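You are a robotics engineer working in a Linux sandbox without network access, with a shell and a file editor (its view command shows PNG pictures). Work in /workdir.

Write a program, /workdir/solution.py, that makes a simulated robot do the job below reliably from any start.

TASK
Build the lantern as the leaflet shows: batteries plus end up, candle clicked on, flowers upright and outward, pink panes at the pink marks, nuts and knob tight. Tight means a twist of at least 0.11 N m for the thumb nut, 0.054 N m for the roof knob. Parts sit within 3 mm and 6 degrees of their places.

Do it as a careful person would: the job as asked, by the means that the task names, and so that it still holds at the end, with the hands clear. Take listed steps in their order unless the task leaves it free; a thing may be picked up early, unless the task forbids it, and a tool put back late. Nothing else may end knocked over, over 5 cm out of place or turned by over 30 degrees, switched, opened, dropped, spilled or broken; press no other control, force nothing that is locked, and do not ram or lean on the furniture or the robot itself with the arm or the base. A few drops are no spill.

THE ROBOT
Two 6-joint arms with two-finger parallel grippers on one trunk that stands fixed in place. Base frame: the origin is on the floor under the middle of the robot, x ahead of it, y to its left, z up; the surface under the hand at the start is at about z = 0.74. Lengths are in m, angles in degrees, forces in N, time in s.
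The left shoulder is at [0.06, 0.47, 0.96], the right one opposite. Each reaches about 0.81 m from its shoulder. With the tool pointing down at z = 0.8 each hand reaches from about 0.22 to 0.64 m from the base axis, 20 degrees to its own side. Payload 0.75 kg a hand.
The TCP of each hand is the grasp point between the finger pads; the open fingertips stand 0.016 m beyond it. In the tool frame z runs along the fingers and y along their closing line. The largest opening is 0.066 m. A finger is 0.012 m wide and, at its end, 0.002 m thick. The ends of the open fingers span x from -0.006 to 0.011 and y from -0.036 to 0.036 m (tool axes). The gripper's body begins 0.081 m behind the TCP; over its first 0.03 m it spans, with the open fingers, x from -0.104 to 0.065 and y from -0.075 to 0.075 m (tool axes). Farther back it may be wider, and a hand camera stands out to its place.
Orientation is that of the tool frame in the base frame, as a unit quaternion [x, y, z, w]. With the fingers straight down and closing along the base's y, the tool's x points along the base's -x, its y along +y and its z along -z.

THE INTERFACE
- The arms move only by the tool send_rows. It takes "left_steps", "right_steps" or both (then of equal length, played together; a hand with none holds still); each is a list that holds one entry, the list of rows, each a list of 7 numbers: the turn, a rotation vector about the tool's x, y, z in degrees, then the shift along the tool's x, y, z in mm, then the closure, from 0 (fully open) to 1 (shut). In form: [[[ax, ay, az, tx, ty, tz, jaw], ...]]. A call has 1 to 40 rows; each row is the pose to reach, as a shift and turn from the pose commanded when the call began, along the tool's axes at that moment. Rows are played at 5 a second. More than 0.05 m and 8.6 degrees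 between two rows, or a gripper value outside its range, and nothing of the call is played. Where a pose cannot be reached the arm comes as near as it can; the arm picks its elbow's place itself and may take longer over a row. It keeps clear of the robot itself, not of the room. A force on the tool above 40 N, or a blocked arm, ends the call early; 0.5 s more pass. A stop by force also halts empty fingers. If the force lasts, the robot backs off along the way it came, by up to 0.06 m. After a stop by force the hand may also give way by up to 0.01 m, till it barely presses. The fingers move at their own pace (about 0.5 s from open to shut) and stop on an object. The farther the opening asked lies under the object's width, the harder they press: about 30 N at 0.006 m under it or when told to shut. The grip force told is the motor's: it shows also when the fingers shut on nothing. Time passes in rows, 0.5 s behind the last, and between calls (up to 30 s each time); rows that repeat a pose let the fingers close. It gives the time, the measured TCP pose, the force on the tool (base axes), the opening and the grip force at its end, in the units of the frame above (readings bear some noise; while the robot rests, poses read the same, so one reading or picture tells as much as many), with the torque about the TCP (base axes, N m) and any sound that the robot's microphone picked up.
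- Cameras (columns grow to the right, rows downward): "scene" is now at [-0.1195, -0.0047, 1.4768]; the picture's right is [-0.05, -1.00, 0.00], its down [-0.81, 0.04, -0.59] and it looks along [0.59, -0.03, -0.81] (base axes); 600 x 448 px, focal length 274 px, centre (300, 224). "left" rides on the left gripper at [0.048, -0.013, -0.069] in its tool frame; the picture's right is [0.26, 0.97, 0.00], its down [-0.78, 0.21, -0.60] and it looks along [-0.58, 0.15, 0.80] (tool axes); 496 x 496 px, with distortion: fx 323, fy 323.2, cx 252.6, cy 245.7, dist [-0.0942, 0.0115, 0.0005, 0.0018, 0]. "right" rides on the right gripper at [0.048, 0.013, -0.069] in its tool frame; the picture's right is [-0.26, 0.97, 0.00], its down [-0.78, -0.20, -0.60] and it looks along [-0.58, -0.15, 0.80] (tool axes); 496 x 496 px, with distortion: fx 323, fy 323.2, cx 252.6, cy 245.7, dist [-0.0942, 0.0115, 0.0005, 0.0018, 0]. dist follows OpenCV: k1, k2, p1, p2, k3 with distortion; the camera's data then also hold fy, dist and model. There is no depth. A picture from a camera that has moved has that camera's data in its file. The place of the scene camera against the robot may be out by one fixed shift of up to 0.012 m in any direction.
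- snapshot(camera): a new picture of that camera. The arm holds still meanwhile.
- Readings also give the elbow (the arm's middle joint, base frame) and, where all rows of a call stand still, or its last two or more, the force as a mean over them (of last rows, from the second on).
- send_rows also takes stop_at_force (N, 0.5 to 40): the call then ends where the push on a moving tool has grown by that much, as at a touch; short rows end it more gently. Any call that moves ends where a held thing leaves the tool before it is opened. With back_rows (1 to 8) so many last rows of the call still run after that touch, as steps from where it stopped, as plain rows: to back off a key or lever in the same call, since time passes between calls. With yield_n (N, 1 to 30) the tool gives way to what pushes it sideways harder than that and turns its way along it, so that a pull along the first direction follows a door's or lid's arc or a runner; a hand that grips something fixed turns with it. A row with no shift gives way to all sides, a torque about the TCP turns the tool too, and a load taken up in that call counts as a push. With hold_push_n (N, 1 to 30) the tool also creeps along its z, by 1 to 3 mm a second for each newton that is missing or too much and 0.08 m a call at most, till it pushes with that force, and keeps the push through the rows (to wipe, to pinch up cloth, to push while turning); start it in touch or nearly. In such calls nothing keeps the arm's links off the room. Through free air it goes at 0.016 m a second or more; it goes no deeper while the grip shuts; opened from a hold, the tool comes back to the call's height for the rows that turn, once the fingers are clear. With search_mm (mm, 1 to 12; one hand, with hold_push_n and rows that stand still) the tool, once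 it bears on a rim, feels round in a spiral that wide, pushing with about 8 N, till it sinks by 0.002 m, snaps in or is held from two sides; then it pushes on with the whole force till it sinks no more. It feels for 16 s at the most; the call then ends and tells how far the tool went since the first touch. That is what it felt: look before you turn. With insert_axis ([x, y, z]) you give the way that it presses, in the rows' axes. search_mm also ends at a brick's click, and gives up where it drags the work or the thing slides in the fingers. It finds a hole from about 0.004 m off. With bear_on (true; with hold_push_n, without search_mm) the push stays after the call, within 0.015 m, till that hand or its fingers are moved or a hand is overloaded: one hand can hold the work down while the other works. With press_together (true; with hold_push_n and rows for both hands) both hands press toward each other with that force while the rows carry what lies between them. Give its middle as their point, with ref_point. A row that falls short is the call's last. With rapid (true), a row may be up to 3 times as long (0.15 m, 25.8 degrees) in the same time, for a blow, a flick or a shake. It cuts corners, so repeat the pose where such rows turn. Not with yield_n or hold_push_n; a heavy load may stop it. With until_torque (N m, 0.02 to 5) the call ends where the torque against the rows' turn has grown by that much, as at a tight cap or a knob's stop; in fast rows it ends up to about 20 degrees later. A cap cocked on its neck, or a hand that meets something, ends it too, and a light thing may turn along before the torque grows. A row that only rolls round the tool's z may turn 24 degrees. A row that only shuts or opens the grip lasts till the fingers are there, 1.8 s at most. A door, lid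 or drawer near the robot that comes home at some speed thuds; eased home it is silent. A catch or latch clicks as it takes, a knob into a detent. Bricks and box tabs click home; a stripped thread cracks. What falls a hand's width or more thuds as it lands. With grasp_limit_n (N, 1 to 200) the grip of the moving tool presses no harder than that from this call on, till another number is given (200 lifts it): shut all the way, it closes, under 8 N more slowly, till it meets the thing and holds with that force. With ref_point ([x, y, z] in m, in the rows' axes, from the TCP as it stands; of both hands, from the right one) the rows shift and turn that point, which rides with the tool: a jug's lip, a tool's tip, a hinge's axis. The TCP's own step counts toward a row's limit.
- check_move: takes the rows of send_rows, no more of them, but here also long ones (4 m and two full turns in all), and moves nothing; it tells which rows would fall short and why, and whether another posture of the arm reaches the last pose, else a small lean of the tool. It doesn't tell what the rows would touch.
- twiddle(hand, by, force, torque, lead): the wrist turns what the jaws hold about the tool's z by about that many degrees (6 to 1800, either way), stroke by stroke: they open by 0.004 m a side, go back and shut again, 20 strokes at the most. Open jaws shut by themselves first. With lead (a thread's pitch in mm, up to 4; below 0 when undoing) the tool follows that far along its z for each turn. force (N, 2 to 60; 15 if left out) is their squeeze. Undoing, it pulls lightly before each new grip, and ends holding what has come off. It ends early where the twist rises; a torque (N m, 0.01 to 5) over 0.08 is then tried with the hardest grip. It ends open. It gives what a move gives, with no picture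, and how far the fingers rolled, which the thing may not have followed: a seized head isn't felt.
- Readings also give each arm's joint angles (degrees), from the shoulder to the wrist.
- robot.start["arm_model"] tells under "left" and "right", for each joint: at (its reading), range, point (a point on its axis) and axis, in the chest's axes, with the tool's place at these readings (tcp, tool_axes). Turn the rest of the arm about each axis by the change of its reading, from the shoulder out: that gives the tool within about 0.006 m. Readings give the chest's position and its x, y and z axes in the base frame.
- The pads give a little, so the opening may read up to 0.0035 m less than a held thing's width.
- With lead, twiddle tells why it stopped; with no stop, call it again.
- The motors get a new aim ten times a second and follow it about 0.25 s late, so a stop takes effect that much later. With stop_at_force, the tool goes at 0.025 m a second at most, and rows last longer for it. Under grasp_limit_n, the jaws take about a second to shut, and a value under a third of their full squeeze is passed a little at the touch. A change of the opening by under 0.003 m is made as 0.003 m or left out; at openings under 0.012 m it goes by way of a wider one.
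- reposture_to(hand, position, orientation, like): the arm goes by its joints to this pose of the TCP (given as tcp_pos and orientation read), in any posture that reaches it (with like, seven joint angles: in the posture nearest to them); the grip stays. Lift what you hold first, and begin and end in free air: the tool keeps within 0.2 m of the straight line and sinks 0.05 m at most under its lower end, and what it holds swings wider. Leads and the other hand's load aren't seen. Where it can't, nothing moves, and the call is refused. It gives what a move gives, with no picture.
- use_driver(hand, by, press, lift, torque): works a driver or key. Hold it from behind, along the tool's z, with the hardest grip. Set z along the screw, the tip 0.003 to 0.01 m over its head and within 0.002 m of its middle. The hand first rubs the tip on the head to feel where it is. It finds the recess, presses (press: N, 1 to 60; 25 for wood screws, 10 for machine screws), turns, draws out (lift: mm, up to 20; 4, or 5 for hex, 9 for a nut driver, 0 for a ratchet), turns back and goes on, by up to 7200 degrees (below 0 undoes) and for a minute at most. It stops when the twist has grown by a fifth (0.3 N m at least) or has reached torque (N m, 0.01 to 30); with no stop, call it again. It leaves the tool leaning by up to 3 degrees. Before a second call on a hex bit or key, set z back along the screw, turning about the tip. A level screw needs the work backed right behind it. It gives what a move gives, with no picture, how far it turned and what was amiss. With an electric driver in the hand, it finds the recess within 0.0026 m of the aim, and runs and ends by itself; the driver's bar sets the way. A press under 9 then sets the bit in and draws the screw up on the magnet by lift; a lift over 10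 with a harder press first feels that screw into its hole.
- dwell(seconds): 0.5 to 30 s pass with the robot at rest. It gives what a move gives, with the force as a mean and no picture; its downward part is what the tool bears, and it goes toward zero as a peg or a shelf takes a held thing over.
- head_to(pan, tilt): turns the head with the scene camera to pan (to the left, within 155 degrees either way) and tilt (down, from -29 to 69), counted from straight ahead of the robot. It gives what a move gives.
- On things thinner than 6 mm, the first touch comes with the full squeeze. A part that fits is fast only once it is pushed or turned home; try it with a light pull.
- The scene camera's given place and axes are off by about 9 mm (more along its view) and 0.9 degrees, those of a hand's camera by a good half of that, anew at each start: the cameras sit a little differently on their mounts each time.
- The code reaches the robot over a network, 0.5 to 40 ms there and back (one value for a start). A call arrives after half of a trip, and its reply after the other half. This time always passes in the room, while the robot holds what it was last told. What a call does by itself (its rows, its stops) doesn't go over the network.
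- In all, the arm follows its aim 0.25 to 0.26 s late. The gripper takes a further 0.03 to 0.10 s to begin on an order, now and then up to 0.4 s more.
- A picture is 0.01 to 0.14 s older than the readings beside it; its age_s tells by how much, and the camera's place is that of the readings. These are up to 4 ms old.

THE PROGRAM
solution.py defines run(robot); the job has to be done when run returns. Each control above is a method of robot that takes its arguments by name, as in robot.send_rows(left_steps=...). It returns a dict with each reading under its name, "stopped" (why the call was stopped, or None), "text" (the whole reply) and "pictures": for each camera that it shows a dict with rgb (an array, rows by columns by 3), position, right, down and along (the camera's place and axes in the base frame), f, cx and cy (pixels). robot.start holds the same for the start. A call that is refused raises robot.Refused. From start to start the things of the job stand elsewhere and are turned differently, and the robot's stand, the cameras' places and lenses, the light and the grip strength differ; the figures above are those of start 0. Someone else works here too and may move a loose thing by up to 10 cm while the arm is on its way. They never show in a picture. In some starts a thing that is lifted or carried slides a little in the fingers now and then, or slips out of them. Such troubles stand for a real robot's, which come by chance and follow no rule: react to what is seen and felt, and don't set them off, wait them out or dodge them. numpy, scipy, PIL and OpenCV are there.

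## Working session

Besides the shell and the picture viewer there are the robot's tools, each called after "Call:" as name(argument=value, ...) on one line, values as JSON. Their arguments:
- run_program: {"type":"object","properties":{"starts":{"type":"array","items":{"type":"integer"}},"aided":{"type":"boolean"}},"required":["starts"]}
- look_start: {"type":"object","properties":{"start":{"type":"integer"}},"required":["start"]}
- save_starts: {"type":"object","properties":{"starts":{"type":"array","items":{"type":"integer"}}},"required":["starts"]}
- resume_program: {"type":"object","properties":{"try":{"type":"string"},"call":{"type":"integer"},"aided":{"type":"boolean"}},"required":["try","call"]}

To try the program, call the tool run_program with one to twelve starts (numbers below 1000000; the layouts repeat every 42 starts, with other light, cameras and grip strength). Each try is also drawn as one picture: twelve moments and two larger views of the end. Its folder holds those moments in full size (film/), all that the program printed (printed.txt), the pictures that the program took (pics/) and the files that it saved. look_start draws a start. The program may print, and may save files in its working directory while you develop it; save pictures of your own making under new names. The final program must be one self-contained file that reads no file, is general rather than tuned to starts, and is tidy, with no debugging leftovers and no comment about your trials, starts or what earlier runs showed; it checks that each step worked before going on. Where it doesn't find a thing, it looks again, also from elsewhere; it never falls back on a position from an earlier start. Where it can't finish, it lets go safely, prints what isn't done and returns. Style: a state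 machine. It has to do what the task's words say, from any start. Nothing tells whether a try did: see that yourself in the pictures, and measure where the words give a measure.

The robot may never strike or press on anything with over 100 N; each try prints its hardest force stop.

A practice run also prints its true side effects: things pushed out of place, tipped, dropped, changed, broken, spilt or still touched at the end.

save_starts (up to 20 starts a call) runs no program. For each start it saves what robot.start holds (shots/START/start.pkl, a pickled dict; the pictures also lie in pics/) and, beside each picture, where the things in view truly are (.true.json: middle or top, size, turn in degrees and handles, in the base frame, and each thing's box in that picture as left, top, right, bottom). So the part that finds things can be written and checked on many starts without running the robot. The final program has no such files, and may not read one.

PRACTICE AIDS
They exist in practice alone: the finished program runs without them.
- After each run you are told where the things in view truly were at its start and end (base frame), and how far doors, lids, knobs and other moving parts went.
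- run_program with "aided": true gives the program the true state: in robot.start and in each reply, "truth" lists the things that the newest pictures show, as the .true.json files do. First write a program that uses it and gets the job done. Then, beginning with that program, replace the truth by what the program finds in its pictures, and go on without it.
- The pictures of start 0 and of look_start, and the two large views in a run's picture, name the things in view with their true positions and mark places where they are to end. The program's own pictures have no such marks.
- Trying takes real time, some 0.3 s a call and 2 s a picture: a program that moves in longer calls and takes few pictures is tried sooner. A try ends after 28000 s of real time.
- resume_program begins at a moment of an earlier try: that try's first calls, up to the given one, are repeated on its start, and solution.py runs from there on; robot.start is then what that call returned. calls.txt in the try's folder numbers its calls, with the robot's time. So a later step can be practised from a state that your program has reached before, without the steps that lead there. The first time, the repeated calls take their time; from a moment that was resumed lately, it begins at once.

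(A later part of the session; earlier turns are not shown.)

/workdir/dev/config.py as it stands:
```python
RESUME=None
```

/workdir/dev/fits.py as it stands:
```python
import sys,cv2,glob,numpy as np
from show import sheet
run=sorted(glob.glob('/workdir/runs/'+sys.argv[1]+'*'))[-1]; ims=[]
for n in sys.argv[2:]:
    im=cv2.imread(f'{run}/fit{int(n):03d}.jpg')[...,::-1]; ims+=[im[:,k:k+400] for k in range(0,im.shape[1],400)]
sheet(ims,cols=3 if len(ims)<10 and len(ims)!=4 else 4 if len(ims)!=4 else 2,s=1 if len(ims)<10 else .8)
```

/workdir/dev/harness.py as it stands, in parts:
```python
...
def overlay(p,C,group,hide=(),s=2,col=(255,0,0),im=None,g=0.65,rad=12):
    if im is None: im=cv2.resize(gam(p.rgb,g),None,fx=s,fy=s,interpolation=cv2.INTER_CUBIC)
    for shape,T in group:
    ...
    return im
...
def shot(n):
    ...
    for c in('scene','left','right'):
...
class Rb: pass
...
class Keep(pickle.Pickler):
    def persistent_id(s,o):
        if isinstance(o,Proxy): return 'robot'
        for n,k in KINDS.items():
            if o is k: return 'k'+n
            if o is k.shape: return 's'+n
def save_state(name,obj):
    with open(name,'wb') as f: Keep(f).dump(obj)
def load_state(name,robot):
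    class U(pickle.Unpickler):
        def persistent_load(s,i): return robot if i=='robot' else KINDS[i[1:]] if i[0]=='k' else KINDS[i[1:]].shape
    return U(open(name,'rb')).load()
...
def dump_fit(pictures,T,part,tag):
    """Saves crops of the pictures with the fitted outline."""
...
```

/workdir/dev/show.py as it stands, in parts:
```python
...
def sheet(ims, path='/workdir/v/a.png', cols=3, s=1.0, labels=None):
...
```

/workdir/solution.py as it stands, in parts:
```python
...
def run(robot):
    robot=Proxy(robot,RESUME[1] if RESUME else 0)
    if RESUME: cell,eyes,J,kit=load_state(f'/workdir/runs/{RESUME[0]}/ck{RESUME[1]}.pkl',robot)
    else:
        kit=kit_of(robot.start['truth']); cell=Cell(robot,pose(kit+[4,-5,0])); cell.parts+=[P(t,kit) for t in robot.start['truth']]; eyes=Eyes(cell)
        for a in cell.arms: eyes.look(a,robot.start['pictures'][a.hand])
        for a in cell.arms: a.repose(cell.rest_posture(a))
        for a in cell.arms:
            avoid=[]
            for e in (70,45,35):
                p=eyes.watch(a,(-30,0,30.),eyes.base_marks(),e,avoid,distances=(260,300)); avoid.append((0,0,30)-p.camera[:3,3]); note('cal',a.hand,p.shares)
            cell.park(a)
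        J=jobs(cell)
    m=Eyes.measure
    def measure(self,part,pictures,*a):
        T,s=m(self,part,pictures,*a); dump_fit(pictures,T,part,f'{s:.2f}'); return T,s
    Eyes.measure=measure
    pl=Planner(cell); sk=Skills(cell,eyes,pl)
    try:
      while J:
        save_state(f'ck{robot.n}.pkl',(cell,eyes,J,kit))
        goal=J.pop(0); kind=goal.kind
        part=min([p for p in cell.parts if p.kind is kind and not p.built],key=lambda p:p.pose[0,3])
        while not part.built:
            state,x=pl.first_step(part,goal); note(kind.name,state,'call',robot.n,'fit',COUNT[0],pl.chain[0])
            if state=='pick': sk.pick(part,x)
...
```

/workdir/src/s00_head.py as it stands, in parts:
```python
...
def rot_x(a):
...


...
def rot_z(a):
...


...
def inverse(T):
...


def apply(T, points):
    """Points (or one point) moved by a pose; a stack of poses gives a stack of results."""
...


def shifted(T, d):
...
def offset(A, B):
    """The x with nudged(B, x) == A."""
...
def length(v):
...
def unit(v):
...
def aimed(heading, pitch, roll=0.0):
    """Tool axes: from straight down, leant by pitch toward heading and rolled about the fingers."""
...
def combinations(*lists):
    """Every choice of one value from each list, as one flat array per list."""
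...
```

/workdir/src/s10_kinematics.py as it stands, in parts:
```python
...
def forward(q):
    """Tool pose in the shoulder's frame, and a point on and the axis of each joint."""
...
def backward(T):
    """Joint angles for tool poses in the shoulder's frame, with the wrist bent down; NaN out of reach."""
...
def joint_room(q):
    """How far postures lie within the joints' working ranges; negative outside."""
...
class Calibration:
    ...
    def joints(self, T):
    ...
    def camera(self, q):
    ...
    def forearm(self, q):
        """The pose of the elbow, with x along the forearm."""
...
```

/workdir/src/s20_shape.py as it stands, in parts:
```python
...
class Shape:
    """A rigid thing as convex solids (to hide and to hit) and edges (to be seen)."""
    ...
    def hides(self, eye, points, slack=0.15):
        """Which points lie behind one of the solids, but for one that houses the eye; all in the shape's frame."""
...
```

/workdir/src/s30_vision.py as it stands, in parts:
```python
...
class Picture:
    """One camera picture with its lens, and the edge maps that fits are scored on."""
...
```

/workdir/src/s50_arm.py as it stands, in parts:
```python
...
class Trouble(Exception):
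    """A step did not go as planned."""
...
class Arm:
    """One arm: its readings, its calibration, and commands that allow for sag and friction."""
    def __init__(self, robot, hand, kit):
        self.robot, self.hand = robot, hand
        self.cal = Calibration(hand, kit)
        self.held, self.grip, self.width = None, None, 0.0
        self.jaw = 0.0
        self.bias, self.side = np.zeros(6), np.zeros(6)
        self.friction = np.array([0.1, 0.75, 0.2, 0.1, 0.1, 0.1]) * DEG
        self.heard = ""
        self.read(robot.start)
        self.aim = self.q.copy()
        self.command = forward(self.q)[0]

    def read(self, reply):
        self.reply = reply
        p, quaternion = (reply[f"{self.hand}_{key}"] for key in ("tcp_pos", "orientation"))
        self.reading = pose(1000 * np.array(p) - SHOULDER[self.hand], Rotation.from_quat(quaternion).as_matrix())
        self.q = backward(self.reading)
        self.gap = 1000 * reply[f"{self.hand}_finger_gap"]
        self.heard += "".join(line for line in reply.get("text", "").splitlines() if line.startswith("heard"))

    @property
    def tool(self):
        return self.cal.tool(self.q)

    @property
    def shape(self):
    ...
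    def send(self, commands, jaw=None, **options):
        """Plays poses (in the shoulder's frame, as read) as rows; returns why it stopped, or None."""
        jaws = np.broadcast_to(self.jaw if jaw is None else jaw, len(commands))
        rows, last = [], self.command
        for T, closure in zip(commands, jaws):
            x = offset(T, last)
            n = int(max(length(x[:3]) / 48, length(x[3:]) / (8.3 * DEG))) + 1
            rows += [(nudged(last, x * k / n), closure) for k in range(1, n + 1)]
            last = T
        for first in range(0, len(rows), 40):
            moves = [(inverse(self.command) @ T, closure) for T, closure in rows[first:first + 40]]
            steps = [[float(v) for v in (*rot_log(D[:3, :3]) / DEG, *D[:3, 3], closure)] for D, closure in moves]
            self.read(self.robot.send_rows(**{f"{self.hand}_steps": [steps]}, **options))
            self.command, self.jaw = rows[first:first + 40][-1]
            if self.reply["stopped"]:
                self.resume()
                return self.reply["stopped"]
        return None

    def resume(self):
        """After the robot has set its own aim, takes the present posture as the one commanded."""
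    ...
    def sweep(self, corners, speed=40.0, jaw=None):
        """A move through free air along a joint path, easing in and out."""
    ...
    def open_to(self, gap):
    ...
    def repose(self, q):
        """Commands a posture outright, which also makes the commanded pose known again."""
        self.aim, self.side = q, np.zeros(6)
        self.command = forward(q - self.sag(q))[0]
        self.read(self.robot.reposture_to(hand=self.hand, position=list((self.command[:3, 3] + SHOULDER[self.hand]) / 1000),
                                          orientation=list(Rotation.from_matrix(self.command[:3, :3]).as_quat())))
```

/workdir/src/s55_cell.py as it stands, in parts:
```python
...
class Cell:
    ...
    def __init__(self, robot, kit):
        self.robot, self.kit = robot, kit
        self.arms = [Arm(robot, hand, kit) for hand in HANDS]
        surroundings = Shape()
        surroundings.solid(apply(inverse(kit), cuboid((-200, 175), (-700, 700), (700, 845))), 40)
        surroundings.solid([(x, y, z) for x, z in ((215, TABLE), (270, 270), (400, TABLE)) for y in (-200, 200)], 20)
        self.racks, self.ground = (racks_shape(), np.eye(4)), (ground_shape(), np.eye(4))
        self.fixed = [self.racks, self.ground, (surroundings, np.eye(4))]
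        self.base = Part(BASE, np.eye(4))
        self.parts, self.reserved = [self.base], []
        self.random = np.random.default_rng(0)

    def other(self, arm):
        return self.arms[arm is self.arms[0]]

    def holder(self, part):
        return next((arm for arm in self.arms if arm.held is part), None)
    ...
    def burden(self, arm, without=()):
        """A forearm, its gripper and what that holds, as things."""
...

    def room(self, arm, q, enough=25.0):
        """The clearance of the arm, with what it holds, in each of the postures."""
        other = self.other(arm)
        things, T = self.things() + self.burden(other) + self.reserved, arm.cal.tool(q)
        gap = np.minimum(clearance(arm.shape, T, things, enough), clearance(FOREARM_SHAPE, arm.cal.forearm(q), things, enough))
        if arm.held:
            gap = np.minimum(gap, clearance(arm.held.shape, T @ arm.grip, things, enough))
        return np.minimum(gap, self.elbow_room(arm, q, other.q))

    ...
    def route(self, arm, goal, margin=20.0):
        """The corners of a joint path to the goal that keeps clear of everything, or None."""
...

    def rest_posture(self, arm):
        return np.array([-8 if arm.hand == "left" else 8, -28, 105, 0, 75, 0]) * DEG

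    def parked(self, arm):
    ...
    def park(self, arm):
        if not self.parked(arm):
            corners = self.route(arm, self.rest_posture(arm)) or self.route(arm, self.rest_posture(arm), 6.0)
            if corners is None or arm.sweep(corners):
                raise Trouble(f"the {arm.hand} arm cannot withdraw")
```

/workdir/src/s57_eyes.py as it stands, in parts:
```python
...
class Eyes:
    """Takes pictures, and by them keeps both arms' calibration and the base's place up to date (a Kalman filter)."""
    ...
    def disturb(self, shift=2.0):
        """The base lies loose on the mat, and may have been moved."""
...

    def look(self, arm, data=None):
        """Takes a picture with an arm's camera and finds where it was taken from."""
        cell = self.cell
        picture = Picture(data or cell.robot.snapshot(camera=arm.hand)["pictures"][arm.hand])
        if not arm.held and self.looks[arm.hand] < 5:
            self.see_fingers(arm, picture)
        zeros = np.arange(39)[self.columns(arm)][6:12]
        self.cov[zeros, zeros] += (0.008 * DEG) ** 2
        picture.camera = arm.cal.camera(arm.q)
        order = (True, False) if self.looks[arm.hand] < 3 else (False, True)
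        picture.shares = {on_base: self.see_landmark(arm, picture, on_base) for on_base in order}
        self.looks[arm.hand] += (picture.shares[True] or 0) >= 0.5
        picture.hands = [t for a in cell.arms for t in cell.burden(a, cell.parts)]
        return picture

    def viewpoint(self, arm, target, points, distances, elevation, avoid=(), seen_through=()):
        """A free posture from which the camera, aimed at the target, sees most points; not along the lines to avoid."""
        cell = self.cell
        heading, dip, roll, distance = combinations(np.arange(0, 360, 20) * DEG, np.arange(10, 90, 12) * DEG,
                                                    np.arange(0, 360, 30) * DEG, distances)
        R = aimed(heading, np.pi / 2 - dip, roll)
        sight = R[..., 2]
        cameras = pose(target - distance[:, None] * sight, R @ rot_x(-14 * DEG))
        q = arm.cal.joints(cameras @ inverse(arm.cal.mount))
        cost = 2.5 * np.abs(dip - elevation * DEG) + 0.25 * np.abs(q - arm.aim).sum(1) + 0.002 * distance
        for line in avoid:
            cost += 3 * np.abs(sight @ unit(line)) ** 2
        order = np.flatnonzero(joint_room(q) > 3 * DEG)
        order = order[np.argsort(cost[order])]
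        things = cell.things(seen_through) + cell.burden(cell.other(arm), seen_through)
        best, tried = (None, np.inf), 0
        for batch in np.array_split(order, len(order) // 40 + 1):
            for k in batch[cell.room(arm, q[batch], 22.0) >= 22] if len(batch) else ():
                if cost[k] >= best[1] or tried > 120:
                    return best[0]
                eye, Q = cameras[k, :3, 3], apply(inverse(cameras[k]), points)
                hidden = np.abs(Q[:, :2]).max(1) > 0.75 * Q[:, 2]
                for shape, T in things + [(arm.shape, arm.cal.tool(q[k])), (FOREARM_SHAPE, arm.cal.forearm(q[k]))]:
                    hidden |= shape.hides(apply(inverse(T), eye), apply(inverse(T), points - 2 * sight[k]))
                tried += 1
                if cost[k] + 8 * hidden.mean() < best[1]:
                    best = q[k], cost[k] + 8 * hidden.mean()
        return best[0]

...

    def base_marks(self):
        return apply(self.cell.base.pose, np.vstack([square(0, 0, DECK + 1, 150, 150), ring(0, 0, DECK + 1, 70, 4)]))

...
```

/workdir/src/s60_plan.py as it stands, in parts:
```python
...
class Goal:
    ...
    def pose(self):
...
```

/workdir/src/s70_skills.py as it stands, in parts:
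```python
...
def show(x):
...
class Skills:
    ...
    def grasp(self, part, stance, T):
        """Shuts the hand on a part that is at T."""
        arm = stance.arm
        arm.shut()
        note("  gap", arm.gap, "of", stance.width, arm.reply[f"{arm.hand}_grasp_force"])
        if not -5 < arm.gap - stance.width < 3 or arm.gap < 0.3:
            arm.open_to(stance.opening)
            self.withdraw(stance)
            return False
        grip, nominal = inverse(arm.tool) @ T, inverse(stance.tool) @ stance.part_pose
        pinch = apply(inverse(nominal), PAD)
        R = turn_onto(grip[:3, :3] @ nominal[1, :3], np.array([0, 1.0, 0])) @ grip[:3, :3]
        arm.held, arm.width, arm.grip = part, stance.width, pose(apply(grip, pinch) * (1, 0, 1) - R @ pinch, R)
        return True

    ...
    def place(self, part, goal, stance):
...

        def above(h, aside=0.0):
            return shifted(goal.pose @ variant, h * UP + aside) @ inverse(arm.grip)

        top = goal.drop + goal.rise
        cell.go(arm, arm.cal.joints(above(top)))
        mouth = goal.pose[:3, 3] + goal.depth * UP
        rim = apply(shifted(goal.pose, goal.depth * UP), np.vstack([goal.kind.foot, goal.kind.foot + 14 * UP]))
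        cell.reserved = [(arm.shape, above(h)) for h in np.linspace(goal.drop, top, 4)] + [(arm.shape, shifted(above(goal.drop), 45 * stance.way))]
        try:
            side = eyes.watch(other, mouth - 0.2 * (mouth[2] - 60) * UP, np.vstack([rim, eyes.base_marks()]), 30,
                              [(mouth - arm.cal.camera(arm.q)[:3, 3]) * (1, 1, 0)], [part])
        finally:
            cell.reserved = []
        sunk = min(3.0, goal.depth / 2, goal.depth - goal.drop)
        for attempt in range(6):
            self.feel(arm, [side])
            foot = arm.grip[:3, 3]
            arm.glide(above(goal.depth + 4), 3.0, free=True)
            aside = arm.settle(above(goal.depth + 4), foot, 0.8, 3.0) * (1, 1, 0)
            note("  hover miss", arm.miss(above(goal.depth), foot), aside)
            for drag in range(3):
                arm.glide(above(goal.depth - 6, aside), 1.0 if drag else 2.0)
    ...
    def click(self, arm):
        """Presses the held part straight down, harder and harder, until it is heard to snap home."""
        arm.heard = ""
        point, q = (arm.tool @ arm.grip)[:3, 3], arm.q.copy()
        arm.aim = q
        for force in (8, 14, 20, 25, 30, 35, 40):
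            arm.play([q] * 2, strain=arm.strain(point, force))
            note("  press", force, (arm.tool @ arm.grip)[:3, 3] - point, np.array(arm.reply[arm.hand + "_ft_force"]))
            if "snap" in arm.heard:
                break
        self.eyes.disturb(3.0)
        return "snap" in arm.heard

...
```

```bash
cd /workdir; python - <<'EOF'
import re
p='src/s55_cell.py'; s=open(p).read()
s=s.replace('''    def room(self, arm, q, enough=25.0):
        """The clearance of the arm, with what it holds, in each of the postures."""
        other = self.other(arm)
        things, T = self.things() + self.burden(other) + self.reserved, arm.cal.tool(q)''','''    def room(self, arm, q, enough=25.0, reserved=()):
        """The clearance of the arm, with what it holds, in each of the postures."""
        other = self.other(arm)
        things, T = self.things() + self.burden(other) + list(reserved), arm.cal.tool(q)''')
s=s.replace("self.parts, self.reserved = [self.base], []","self.parts = [self.base]")
open(p,'w').write(s)
p='src/s57_eyes.py'; s=open(p).read()
a=s.index('    def viewpoint('); b=s.index('    def base_marks')
s=s[:a]+'''    def viewpoints(self, arm, target, points, distances, elevation, avoid, seen_through, reserved):
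        """Free postures from which the camera, aimed at the target, sees most points, not along the lines to avoid."""
        cell = self.cell
        heading, dip, roll, distance = combinations(np.arange(0, 360, 20) * DEG, np.arange(10, 90, 12) * DEG,
                                                    np.arange(0, 360, 30) * DEG, distances)
        R = aimed(heading, np.pi / 2 - dip, roll)
        sight = R[..., 2]
        cameras = pose(target - distance[:, None] * sight, R @ rot_x(-14 * DEG))
        q = arm.cal.joints(cameras @ inverse(arm.cal.mount))
        cost = 2.5 * np.abs(dip - elevation * DEG) + 0.25 * np.abs(q - arm.aim).sum(1) + 0.002 * distance
        for line in avoid:
            cost += 3 * np.abs(sight @ unit(line)) ** 2
        order = np.flatnonzero(joint_room(q) > 3 * DEG)
        order = order[np.argsort(cost[order])]
        things, found = cell.things(seen_through) + cell.burden(cell.other(arm), seen_through), []
        for batch in np.array_split(order, len(order) // 40 + 1):
            if not len(batch) or len(found) > 100 or (len(found) > 5 and cost[batch[0]] > min(found)[0]):
                break
            for k in batch[cell.room(arm, q[batch], 22.0, reserved) >= 22]:
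                eye, Q = cameras[k, :3, 3], apply(inverse(cameras[k]), points)
                hidden = np.abs(Q[:, :2]).max(1) > 0.75 * Q[:, 2]
                for shape, T in things + [(arm.shape, arm.cal.tool(q[k])), (FOREARM_SHAPE, arm.cal.forearm(q[k]))]:
                    hidden |= shape.hides(apply(inverse(T), eye), apply(inverse(T), points - 2 * sight[k]))
                found.append((cost[k] + 8 * hidden.mean(), k))
        return [q[k] for _, k in sorted(found)]

    def watch(self, arm, target, points, elevation=30, avoid=(), seen_through=(), distances=(160, 210, 270), reserved=()):
        """Takes a picture of the points from a good place, or returns None."""
        arm.open_to(WIDEST)
        postures = self.viewpoints(arm, np.asarray(target, float), np.asarray(points, float), distances, elevation, avoid, seen_through, reserved)
        for q in postures[:2] + postures[2:20:4]:
            if self.cell.try_going(arm, q):
                return self.look(arm)
        return None

'''+s[b:]
open(p,'w').write(s)
p='src/s55_cell.py'; s=open(p).read()
a=s.index('    def go('); b=s.index('    def rest_posture')
s=s[:a]+'''    def try_going(self, arm, goal, margin=20.0):
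        """Moves an arm to a posture round all that is in the way, if there is such a way."""
        corners = self.route(arm, goal, margin)
        stopped = corners and arm.sweep(corners, 28.0 if arm.held else 40.0)
        if stopped:
            raise Trouble(f"the {arm.hand} arm was stopped: {stopped}")
        return bool(corners)

    def go(self, arm, goal):
        """Moves an arm to a posture; the other one makes way if it must and can."""
        other = self.other(arm)
        if self.try_going(arm, goal):
            return
        if not other.held and not self.parked(other):
            self.park(other)
            if self.try_going(arm, goal):
                return
        if not self.try_going(arm, goal, 9.0):
            raise Trouble(f"no free way for the {arm.hand} arm")

'''+s[b:]
s=s.replace('''        if not self.parked(arm):
            corners = self.route(arm, self.rest_posture(arm)) or self.route(arm, self.rest_posture(arm), 6.0)
            if corners is None or arm.sweep(corners):
                raise Trouble(f"the {arm.hand} arm cannot withdraw")
''','''        if not self.parked(arm) and not any(self.try_going(arm, self.rest_posture(arm), margin) for margin in (20.0, 6.0)):
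            raise Trouble(f"the {arm.hand} arm cannot withdraw")
''')
open(p,'w').write(s)
p='src/s70_skills.py'; s=open(p).read()
a=s.index('        cell.reserved = [(arm'); b=s.index('        sunk = min')
s=s[:a]+'''        reserved = [(arm.shape, above(h)) for h in np.linspace(goal.drop, top, 4)] + [(arm.shape, shifted(above(goal.drop), 45 * stance.way))]
        side = eyes.watch(other, mouth - 0.2 * (mouth[2] - 60) * UP, np.vstack([rim, eyes.base_marks()]), 30,
                          [(mouth - arm.cal.camera(arm.q)[:3, 3]) * (1, 1, 0)], [part], reserved=reserved)
        if not side:
            cell.park(other)
'''+s[b:]
open(p,'w').write(s)
EOF
echo "RESUME=('016_start4',109)" > dev/config.py; sed -n 105,112p runs/016_start4/calls.txt
```

```text
105 197.2 s send_rows
106 198.3 s send_rows
107 200.7 s send_rows
108 200.7 s snapshot
109 200.9 s snapshot
110 202.5 s send_rows
111 211.1 s send_rows
112 213.2 s send_rows
```

Call:
resume_program(try="016_start4", call=109, aided=true)

```text
start 4: the program crashed; ended at 284 s after 39 calls; force stops 0; side effects: lan post1 is still touched; picture: runs/017_start4/film.png
truly, at the start (base frame, m): battery holder middle [0.405, -0.15, 0.774], turned -90.0 degrees; battery middle [0.605, -0.13, 0.765], turned 124.0 degrees; battery middle [0.415, -0.339, 0.776], turned -174.0 degrees; corner post middle [0.545, 0.15, 0.811], turned -90.0 degrees; corner post middle [0.545, 0.21, 0.811], turned -90.0 degrees; corner post middle [0.545, 0.27, 0.811], turned -90.0 degrees; corner post middle [0.545, 0.33, 0.811], turned -90.0 degrees; pink flower pane middle [0.553, -0.18, 0.807], turned -90.0 degrees; blue flower pane middle [0.553, -0.31, 0.807], turned -90.0 degrees; pink flower pane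 middle [0.483, -0.18, 0.807], turned -90.0 degrees; blue flower pane middle [0.483, -0.31, 0.807], turned -90.0 degrees; top frame middle [0.39, 0.3, 0.768], turned -90.0 degrees; lantern roof middle [0.312, 0.159, 0.778], turned -95.0 degrees; candle middle [0.405, -0.245, 0.793], turned 90.0 degrees; thumb nut middle [0.326, -0.091, 0.757], turned -140.0 degrees; thumb nut middle [0.261, -0.213, 0.746], turned 106.0 degrees
truly, at the end (base frame, m): battery holder middle [0.479, 0.0, 0.79], turned 90.0 degrees; corner post middle [0.53, 0.05, 0.827], turned -91.0 degrees; corner post middle [0.533, -0.048, 0.972], turned -179.0 degrees; corner post middle [0.545, 0.27, 0.811], turned -90.0 degrees; corner post middle [0.545, 0.33, 0.811], turned -90.0 degrees; pink flower pane middle [0.552, -0.18, 0.807], turned -90.0 degrees; blue flower pane middle [0.553, -0.31, 0.807], turned -90.0 degrees; pink flower pane middle [0.483, -0.18, 0.807], turned -90.0 degrees; blue flower pane middle [0.483, -0.31, 0.807], turned -90.0 degrees; top frame middle [0.39, 0.3, 0.768], turned -90.0 degrees; lantern roof middle [0.312, 0.159, 0.778], turned -95.0 degrees; candle middle [0.479, 0.0, 0.819], turned 166.0 degrees; thumb nut middle [0.326, -0.091, 0.757], turned -140.0 degrees; thumb nut middle [0.261, -0.213, 0.746], turned 106.0 degrees; thumb nut middle [0.318, -0.276, 0.757], turned -95.0 degrees; thumb nut middle [0.262, -0.328, 0.746], turned 171.0 degrees
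corner post pick call 109 fit 0 0.61
  before grasp 0.92 [ 0.29 -0.12 -0.64 -0.03  0.02  0.07]
  approach miss [-0.14 -0.67 -1.72]
  gap 21.1 of 22.0 33.0
  in hand 0.61 [-0.32  0.07  0.32 -0.09 -0.07  0.78] [{False: None, True: None}] [-0.35 -0.88 -0.19]
corner post place call 119 fit 2 0.46
  in hand 0.48 [ 0.67  0.82 -0.63  0.82  0.53 -0.76] [{False: 0.87, True: 0.73}, {False: 0.65, True: 0.72}] [-0.3  -0.47 -0.14]
  hover miss [-0.27  0.65  2.05] [1.55 0.78 0.  ]
  entered [ 0.31 -0.33 -5.05]
  down [ 0.88 -0.9   1.58]
  seated 0.52 [-0.99 -3.63  1.74  0.05 -0.35 -0.35] base [2.34 2.36 1.51]
  truth [(array([50., 50., 76.]), 0)]
corner post pick call 135 fit 4 1.98
  before grasp 0.95 [ 0.3  -0.71 -0.73 -0.1   0.05 -0.19]
  approach miss [-0.08  0.29 -1.28]
  gap 21.1 of 22.0 33.1
  in hand 0.84 [ 0.07  0.21  0.21  0.78 -0.21  0.25] [{False: None, True: None}] [2.34 2.36 1.51]
corner post place call 143 fit 6 2.4
  in hand 0.75 [-0.58 -0.03  0.16  0.15  3.48 -0.14] [{False: 0.42, True: 0.45}, {False: None, True: 0.29}] [2.34 2.36 1.51]
Traceback (most recent call last):
  File "solution.py", line 39, in run
    sk.place(part,goal,x)
    ~~~~~~~~^^^^^^^^^^^^^
  File "/workdir/src/s70_skills.py", line 119, in place
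    arm.glide(above(goal.depth + 4), 3.0, free=True)
    ~~~~~~~~~^^^^^^^^^^^^^^^^^^^^^^^^^^^^^^^^^^^^^^^
  File "/workdir/src/s50_arm.py", line 131, in glide
    stopped = self.play(self.line(goal, step), **options)
                        ~~~~~~~~~^^^^^^^^^^^^
  File "/workdir/src/s50_arm.py", line 125, in line
    raise Trouble("the arm does not reach")
s50_arm.Trouble: the arm does not reach
```

```bash
cd /workdir/dev; python fits.py 017 2 3 6; ls ../runs/017_start4/pics
```

```text
134_right.json
134_right.png
139_left.json
139_left.png
145_left.json
145_left.png
150_right.json
150_right.png
151_left.json
151_left.png
163_right.json
163_right.png
164_left.json
164_left.png
167_left.json
167_left.png
172_left.json
172_left.png
177_right.json
177_right.png
178_left.json
178_left.png
```

View /workdir/v/a.png

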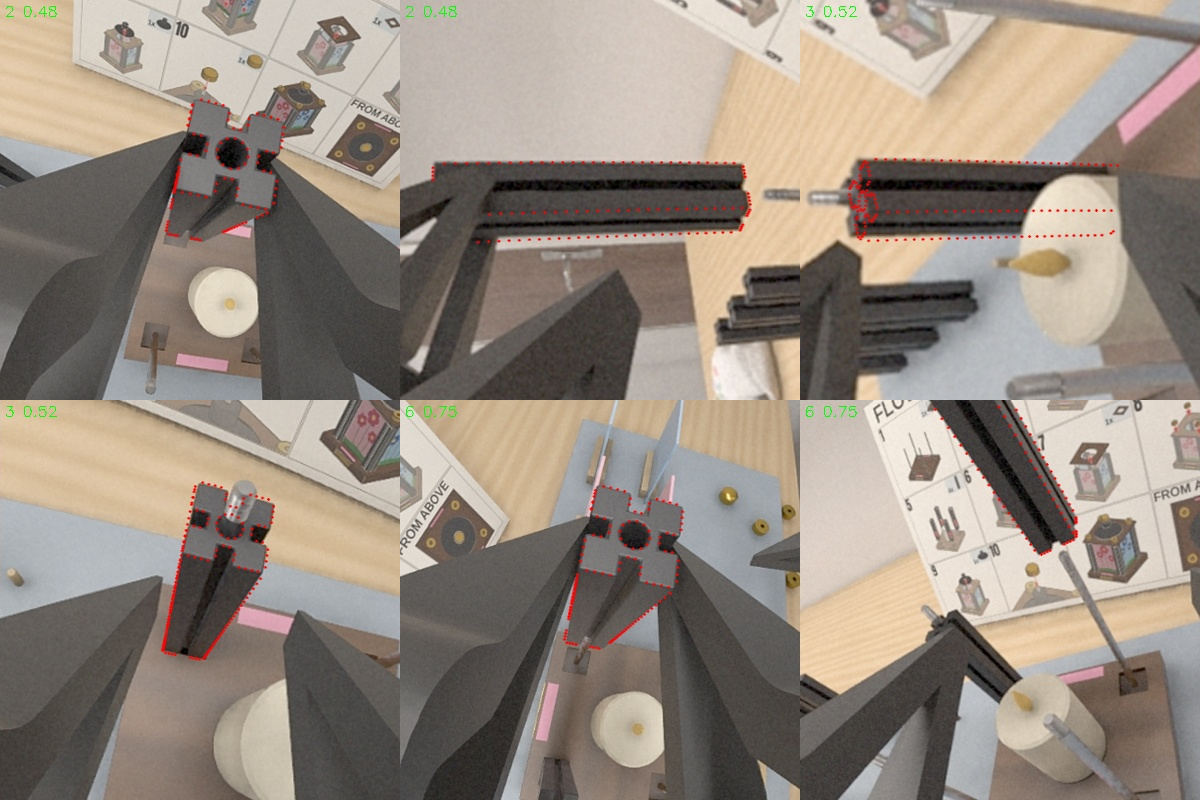

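```bash
cd /workdir; df -h . | tail -1; du -sh runs; cat runs/017_start4/pics/150_right.json | head -c 700; echo; sed -n 108,150p runs/017_start4/calls.txt | tr '\n' ';'; cat dev/replay.py
```

```text
/dev/vda        252G  2.1G   80G   3% /
513M	runs
{"position": [0.4049, -0.1521, 0.9853], "right": [-0.1326, -0.3282, -0.9352], "down": [-0.9709, 0.2327, 0.056], "along": [0.1992, 0.9154, -0.3496], "f": 323.0, "cx": 252.6, "cy": 245.7, "fy": 323.2, "dist": [-0.0942, 0.0115, 0.0005, 0.0018, 0], "model": "radial", "age_s": 0.035}
108 200.7 s snapshot;109 200.9 s snapshot;110 202.3 s send_rows;111 210.9 s send_rows;112 212.9 s send_rows;113 212.9 s snapshot;114 215.1 s send_rows;115 215.8 s send_rows;116 217.5 s send_rows;117 218.8 s send_rows;118 221.0 s send_rows;119 221.0 s snapshot;120 224.5 s send_rows;121 225.5 s send_rows;122 236.1 s send_rows;123 236.1 s snapshot;124 236.3 s snapshot;125 238.1 s send_rows;126 238.9 s send_rows;127 239.6 s send_rows;128 240.3 s send_rows;129 242.2 s send_rows;130 248.6 s send_rows;131 249.3 s send_rows;132 250.4 s send_rows;133 252.8 s send_rows;134 252.8 s snapshot;135 253.1 s snapshot;136 255.0 s send_rows;137 258.1 s send_rows;138 258.1 s snapshot;139 260.2 s send_rows;140 262.0 s send_rows;141 263.3 s send_rows;142 265.4 s send_rows;143 265.4 s snapshot;144 274.4 s send_rows;145 280.5 s send_rows;146 283.6 s send_rows;147 283.6 s snapshot;148 283.8 s snapshot;from harness import *
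def replay(run,verbose=True):
    kit,out,truth,cals=pickle.load(open(run+'/log.pkl','rb'))
    r=Rb(); r.start=shot(int(run.split('start')[-1]))[0]
    cell=Cell(r,pose(kit+[4,-5,0])); cell.parts+=[P(t,kit) for t in truth]; eyes=Eyes(cell)
    for n,(tag,h,q,data,C) in enumerate(out):
        a=cell.arms[h=='right']; a.q=q
        if n>=2: o=cell.other(a); o.q=cell.rest_posture(o)
        b=a.cal.camera(q); t=time.time(); p=eyes.look(a,data)
        if verbose and (n<12 or n%4==0): print(n,tag,h,{k:v and round(v,2) for k,v in p.shares.items()},show(offset(p.camera,b)),show(offset(cell.base.pose,np.eye(4)))[[0,1,5]],round(time.time()-t,1))
    return cell
if __name__=='__main__':
    cell=replay('../runs/012_start13')
    for a in cell.arms: print(a.cal.zero/DEG,offset(a.cal.mount,camera_mount(a.hand)))
```

```bash
cd /workdir/dev; cat >> harness.py <<'EOF'
def instrument():
    """Saves the state before every look, and an overlay of every fit."""
    look,measure=Eyes.look,Eyes.measure
    def look2(self,arm,data=None):
        data=data or self.cell.robot.snapshot(camera=arm.hand)['pictures'][arm.hand]
        d=dict(data); d['rgb']=cv2.imencode('.png',data['rgb'])[1]
        save_state(f'look{self.cell.robot.n:04d}{arm.hand[0]}.pkl',(self,arm,d))
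        return look(self,arm,data)
    def measure2(self,part,pictures,*a,**k):
        T,s=measure(self,part,pictures,*a,**k); dump_fit(pictures,T,part,f'{s:.2f} c{self.cell.robot.n}'); return T,s
    Eyes.look,Eyes.measure=look2,measure2
import glob
def rundir(r): return sorted(glob.glob(f'/workdir/runs/{r}*'))[-1]
def load_look(run,n):
    eyes,arm,d=load_state(glob.glob(f'{rundir(run)}/look{n:04d}?.pkl')[0],None); d['rgb']=cv2.imdecode(d['rgb'],1); return eyes,arm,d
EOF
cat > t.py <<'EOF'
from harness import *
cell,eyes,J,kit=load_state('/workdir/runs/017_start4/ck135.pkl',None)
old=cell.base.pose.copy(); new=pose((-.3,-.47,0),rot_z(-.14*DEG))
for p in cell.parts:
    if p.built: p.pose=new@inverse(old)@p.pose
ims=[]
for f,a in (('150_right',cell.arms[1]),('151_left',cell.arms[0])):
    d=json.load(open(f'/workdir/runs/017_start4/pics/{f}.json')); d['rgb']=cv2.imread(f'/workdir/runs/017_start4/pics/{f}.png')[...,::-1]
    p=Picture(d); C=a.cal.camera(a.q); hide=[t for t in cell.things([cell.base]) if t is not cell.ground]+[t for x in cell.arms for t in cell.burden(x)]
    im=overlay(p,C,[(cell.base.shape,new)],hide,1.3,(0,255,0)); ims.append(overlay(p,C,[(cell.base.shape,old)],hide,1.3,im=im))
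sheet(ims,cols=2)
EOF
python t.py
```

```text
(no output)
```

View /workdir/v/a.png

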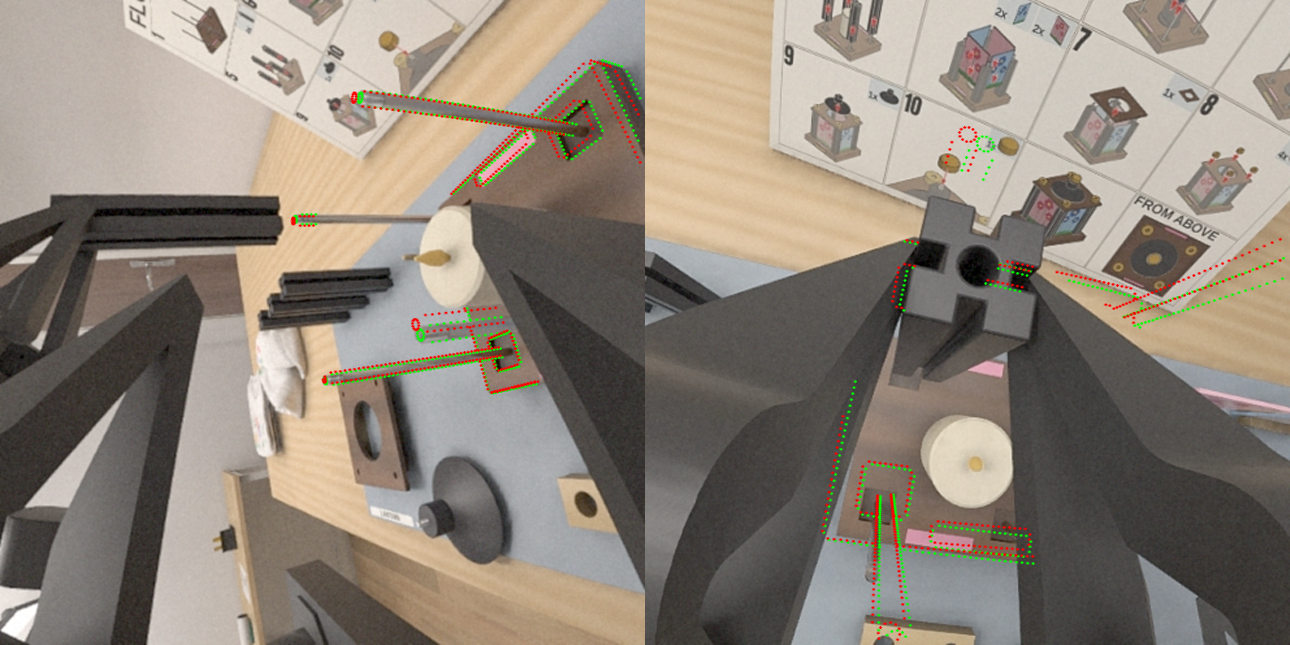

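```bash
cd /workdir/dev; sed -i "s/150_right/163_right/; s/151_left/164_left/" t.py; cat >> t.py <<'EOF'
print(np.sqrt(np.diag(eyes.cov))[36:])
for f,a in (('163_right',cell.arms[1]),('164_left',cell.arms[0])):
    d=json.load(open(f'/workdir/runs/017_start4/pics/{f}.json')); d['rgb']=cv2.imread(f'/workdir/runs/017_start4/pics/{f}.png')[...,::-1]
    if a.hand=='right': eyes.disturb(2.3)
    p=eyes.look(a,d); print(p.shares,show(offset(cell.base.pose,np.eye(4))))
EOF
python t.py
```

```text
[0.58 0.56 0.  ]
{False: 0.23643225596271245, True: 0.5043636241501243} [2.31 2.32 0.   0.   0.   1.5 ]
{False: None, True: 0.32632323486443393} [2.31 2.32 0.   0.   0.   1.5 ]
```

View /workdir/v/a.png

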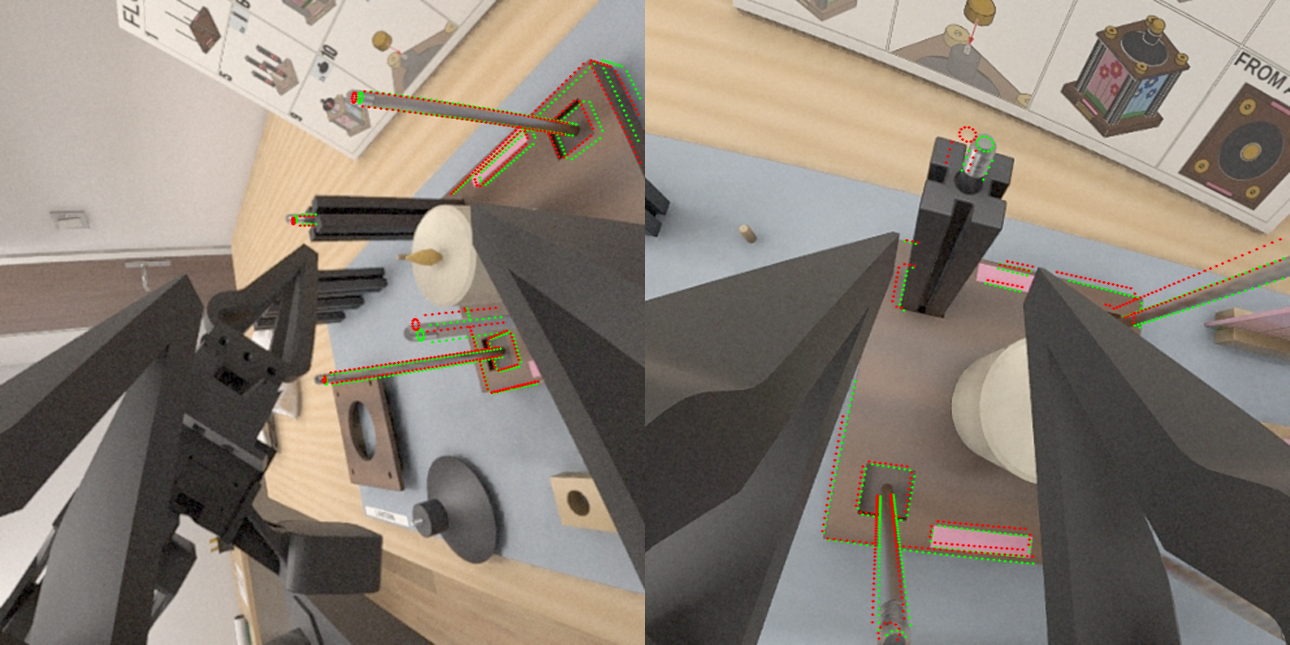

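```bash
cd /workdir; python - <<'EOF'
p='src/s50_arm.py'; s=open(p).read()
s=s.replace('''        self.heard += "".join(line for line in reply.get("text", "").splitlines() if line.startswith("heard"))
''','''
    def call(self, control, **arguments):
        """Uses one of the robot's controls and takes both arms' readings from the reply."""
        reply = getattr(self.robot, control)(**arguments)
        self.read(reply)
        self.partner.read(reply)
        self.heard += "".join(line for line in reply["text"].splitlines() if line.startswith("heard"))
        return reply
''')
s=s.replace('self.read(self.robot.send_rows(**{f"{self.hand}_steps": [steps]}, **options))','self.call("send_rows", **{f"{self.hand}_steps": [steps]}, **options)')
s=s.replace('''        self.read(self.robot.reposture_to(hand=self.hand, position=list((self.command[:3, 3] + SHOULDER[self.hand]) / 1000),
                                          orientation=list(Rotation.from_matrix(self.command[:3, :3]).as_quat())))''','''        self.call("reposture_to", hand=self.hand, position=list((self.command[:3, 3] + SHOULDER[self.hand]) / 1000),
                  orientation=list(Rotation.from_matrix(self.command[:3, :3]).as_quat()))''')
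s=s.replace("self.robot, self.hand = robot, hand","self.robot, self.hand, self.partner = robot, hand, None")
open(p,'w').write(s)
p='src/s55_cell.py'; s=open(p).read()
s=s.replace('''        surroundings = Shape()
''','''        self.arms[0].partner, self.arms[1].partner = self.arms[::-1]
        surroundings = Shape()
''')
s=s.replace('''    def other(self, arm):
        return self.arms[arm is self.arms[0]]

''','')
import re
s=s.replace("self.other(arm)","arm.partner")
open(p,'w').write(s)
for p in ('src/s57_eyes.py','src/s60_plan.py','src/s70_skills.py'):
    s=open(p).read()
    s=re.sub(r"(self\.)?cell\.other\((\w+)\)",r"\2.partner",s)
    s=s.replace('cell.robot.snapshot(camera=arm.hand)','arm.call("snapshot", camera=arm.hand)')
    open(p,'w').write(s)
p='dev/harness.py'; s=open(p).read()
s=s.replace("self.cell.robot.snapshot(camera=arm.hand)","arm.call('snapshot',camera=arm.hand)")
s=s.replace('''            if o is k.shape: return 's'+n
''','''            if o is k.shape: return 's'+n
        if o is BASE: return 'B'
        if o is BASE.shape: return 'b'
        if isinstance(o,dict) and 'pictures' in o: return 'reply'
''')
s=s.replace("return robot if i=='robot' else","return robot if i=='robot' else BASE if i=='B' else BASE.shape if i=='b' else {} if i=='reply' else")
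open(p,'w').write(s)
p='solution.py'; s=open(p).read()
a=s.index('    m=Eyes.measure'); b=s.index('    pl=Planner')
s=s[:a]+s[b:]
s=s.replace("    if RESUME: cell,eyes,J,kit=load_state(f'/workdir/runs/{RESUME[0]}/ck{RESUME[1]}.pkl',robot)","""    instrument()
    if RESUME:
        cell,eyes,J,kit=load_state(f'/workdir/runs/{RESUME[0]}/ck{RESUME[1]}.pkl',robot)
        cell.arms[0].partner,cell.arms[1].partner=cell.arms[::-1]""")
open(p,'w').write(s)
EOF
grep -n "other(" src/*.py
```

```text
(no output)
```

Call:
resume_program(try="016_start4", call=109, aided=true)

```text
start 4: the program crashed; ended at 213 s after 4 calls; force stops 0; side effects: none; picture: runs/018_start4/film.png
truly, at the start (base frame, m): battery holder middle [0.405, -0.15, 0.774], turned -90.0 degrees; battery middle [0.605, -0.13, 0.765], turned 124.0 degrees; battery middle [0.415, -0.339, 0.776], turned -174.0 degrees; corner post middle [0.545, 0.15, 0.811], turned -90.0 degrees; corner post middle [0.545, 0.21, 0.811], turned -90.0 degrees; corner post middle [0.545, 0.27, 0.811], turned -90.0 degrees; corner post middle [0.545, 0.33, 0.811], turned -90.0 degrees; pink flower pane middle [0.553, -0.18, 0.807], turned -90.0 degrees; blue flower pane middle [0.553, -0.31, 0.807], turned -90.0 degrees; pink flower pane middle [0.483, -0.18, 0.807], turned -90.0 degrees; blue flower pane middle [0.483, -0.31, 0.807], turned -90.0 degrees; top frame middle [0.39, 0.3, 0.768], turned -90.0 degrees; lantern roof middle [0.312, 0.159, 0.778], turned -95.0 degrees; candle middle [0.405, -0.245, 0.793], turned 90.0 degrees; thumb nut middle [0.326, -0.091, 0.757], turned -140.0 degrees; thumb nut middle [0.261, -0.213, 0.746], turned 106.0 degrees
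truly, at the end (base frame, m): battery holder middle [0.479, 0.0, 0.79], turned 90.0 degrees; corner post middle [0.545, 0.15, 0.811], turned -90.0 degrees; corner post middle [0.545, 0.21, 0.811], turned -90.0 degrees; corner post middle [0.545, 0.27, 0.811], turned -90.0 degrees; corner post middle [0.545, 0.33, 0.811], turned -90.0 degrees; pink flower pane middle [0.552, -0.18, 0.807], turned -90.0 degrees; blue flower pane middle [0.553, -0.31, 0.807], turned -90.0 degrees; pink flower pane middle [0.483, -0.18, 0.807], turned -90.0 degrees; blue flower pane middle [0.483, -0.31, 0.807], turned -90.0 degrees; top frame middle [0.39, 0.3, 0.768], turned -90.0 degrees; lantern roof middle [0.312, 0.159, 0.778], turned -95.0 degrees; candle middle [0.479, 0.0, 0.819], turned 166.0 degrees; thumb nut middle [0.326, -0.091, 0.757], turned -140.0 degrees; thumb nut middle [0.261, -0.213, 0.746], turned 106.0 degrees; thumb nut middle [0.318, -0.276, 0.757], turned -95.0 degrees; thumb nut middle [0.262, -0.328, 0.746], turned 171.0 degrees
corner post pick call 109 fit 0 0.61
Traceback (most recent call last):
  File "solution.py", line 35, in run
    if state=='pick': sk.pick(part,x)
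                      ~~~~~~~^^^^^^^^
  File "/workdir/src/s70_skills.py", line 69, in pick
    T, share = self.eyes.measure(part, [self.eyes.look(arm)], stance.part_pose, spread((2, 2, 0.5), (1, 1, 3)))
                                        ~~~~~~~~~~~~~~^^^^^
  File "/workdir/dev/harness.py", line 73, in look2
    data=data or arm.call('snapshot',camera=arm.hand)['pictures'][arm.hand]
                 ~~~~~~~~^^^^^^^^^^^^^^^^^^^^^^^^^^^^
  File "/workdir/src/s50_arm.py", line 53, in call
    self.read(reply)
    ~~~~~~~~~^^^^^^^
  File "/workdir/src/s50_arm.py", line 45, in read
    p, quaternion = (reply[f"{self.hand}_{key}"] for key in ("tcp_pos", "orientation"))
    ^^^^^^^^^^^^^
  File "/workdir/src/s50_arm.py", line 45, in <genexpr>
    p, quaternion = (reply[f"{self.hand}_{key}"] for key in ("tcp_pos", "orientation"))
                     ~~~~~^^^^^^^^^^^^^^^^^^^^^^
KeyError: 'left_tcp_pos'
```

```bash
cd /workdir; python - <<'EOF'
p='src/s50_arm.py'; s=open(p).read()
a=s.index('    def read(self'); b=s.index('    def call(')
s=s[:a]+'''    def read(self, reply):
        p, quaternion = (reply[f"{self.hand}_{key}"] for key in ("tcp_pos", "orientation"))
        self.q = backward(pose(1000 * np.array(p) - SHOULDER[self.hand], Rotation.from_quat(quaternion).as_matrix()))
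        self.gap = 1000 * reply[f"{self.hand}_finger_gap"]
        self.force = np.array(reply[f"{self.hand}_ft_force"])

    def snapshot(self):
        """A new picture; the place that it tells for the camera is the newest reading of the arm."""
        picture = Picture(self.robot.snapshot(camera=self.hand)["pictures"][self.hand])
        self.q = backward(shifted(picture.told @ inverse(self.told_mount), -SHOULDER[self.hand]))
        return picture

'''+s[b:]
s=s.replace('''        self.command = forward(self.q)[0]

    def read''','''        self.command = forward(self.q)[0]
        self.told_mount = inverse(shifted(self.command, SHOULDER[hand])) @ Picture(robot.start["pictures"][hand]).told

    def read''')
s=s.replace('''            self.call("send_rows", **{f"{self.hand}_steps": [steps]}, **options)
''','''            stopped = self.call("send_rows", **{f"{self.hand}_steps": [steps]}, **options)["stopped"]
''').replace('''            if self.reply["stopped"]:
                self.resume()
                return self.reply["stopped"]''','''            if stopped:
                self.resume()
                return stopped''')
open(p,'w').write(s)
p='src/s57_eyes.py'; s=open(p).read()
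s=s.replace('def look(self, arm, data=None):','def look(self, arm, picture=None):').replace('''picture = Picture(data or arm.call("snapshot", camera=arm.hand)["pictures"][arm.hand])''','picture = picture or arm.snapshot()')
s=s.replace('''        cell = self.cell
        picture = picture or''','''        cell = self.cell
        picture = picture or''')
open(p,'w').write(s)
p='src/s70_skills.py'; s=open(p).read()
s=s.replace(', arm.reply[f"{arm.hand}_grasp_force"])',')').replace('np.array(arm.reply[arm.hand + "_ft_force"])','arm.force')
open(p,'w').write(s)
p='dev/harness.py'; s=open(p).read()
a=s.index("    def look2("); b=s.index("    def measure2")
s=s[:a]+'''    def look2(self,arm,picture=None):
        q=arm.q; picture=picture or arm.snapshot()
        if length(forward(q)[0][:3,3]-forward(arm.q)[0][:3,3])>.3: print('   crept',arm.hand,(arm.q-q)/DEG)
        d=dict(rgb=cv2.imencode('.png',picture.rgb)[1],f=picture.focal[0],fy=picture.focal[1],cx=picture.centre[0],cy=picture.centre[1],dist=picture.dist,position=picture.told[:3,3]/1000,right=picture.told[:3,0],down=picture.told[:3,1],along=picture.told[:3,2])
        save_state(f'look{self.cell.robot.n:04d}{arm.hand[0]}.pkl',(self,arm,d))
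        return look(self,arm,picture)
'''+s[b:]
s=s.replace("d['rgb']=cv2.imdecode(d['rgb'],1); return eyes,arm,d","d['rgb']=cv2.imdecode(d['rgb'],1); return eyes,arm,Picture(d)")
open(p,'w').write(s)
p='solution.py'; s=open(p).read()
s=s.replace("eyes.look(a,robot.start['pictures'][a.hand])","eyes.look(a,Picture(robot.start['pictures'][a.hand]))")
s=s.replace("        cell.arms[0].partner,cell.arms[1].partner=cell.arms[::-1]","""        cell.arms[0].partner,cell.arms[1].partner=cell.arms[::-1]
        for a in cell.arms:
            r=Rb(); r.start=shot(4)[0]; a.told_mount=Arm(r,a.hand,cell.kit).told_mount""")
open(p,'w').write(s)
EOF
```

```text
(no output)
```

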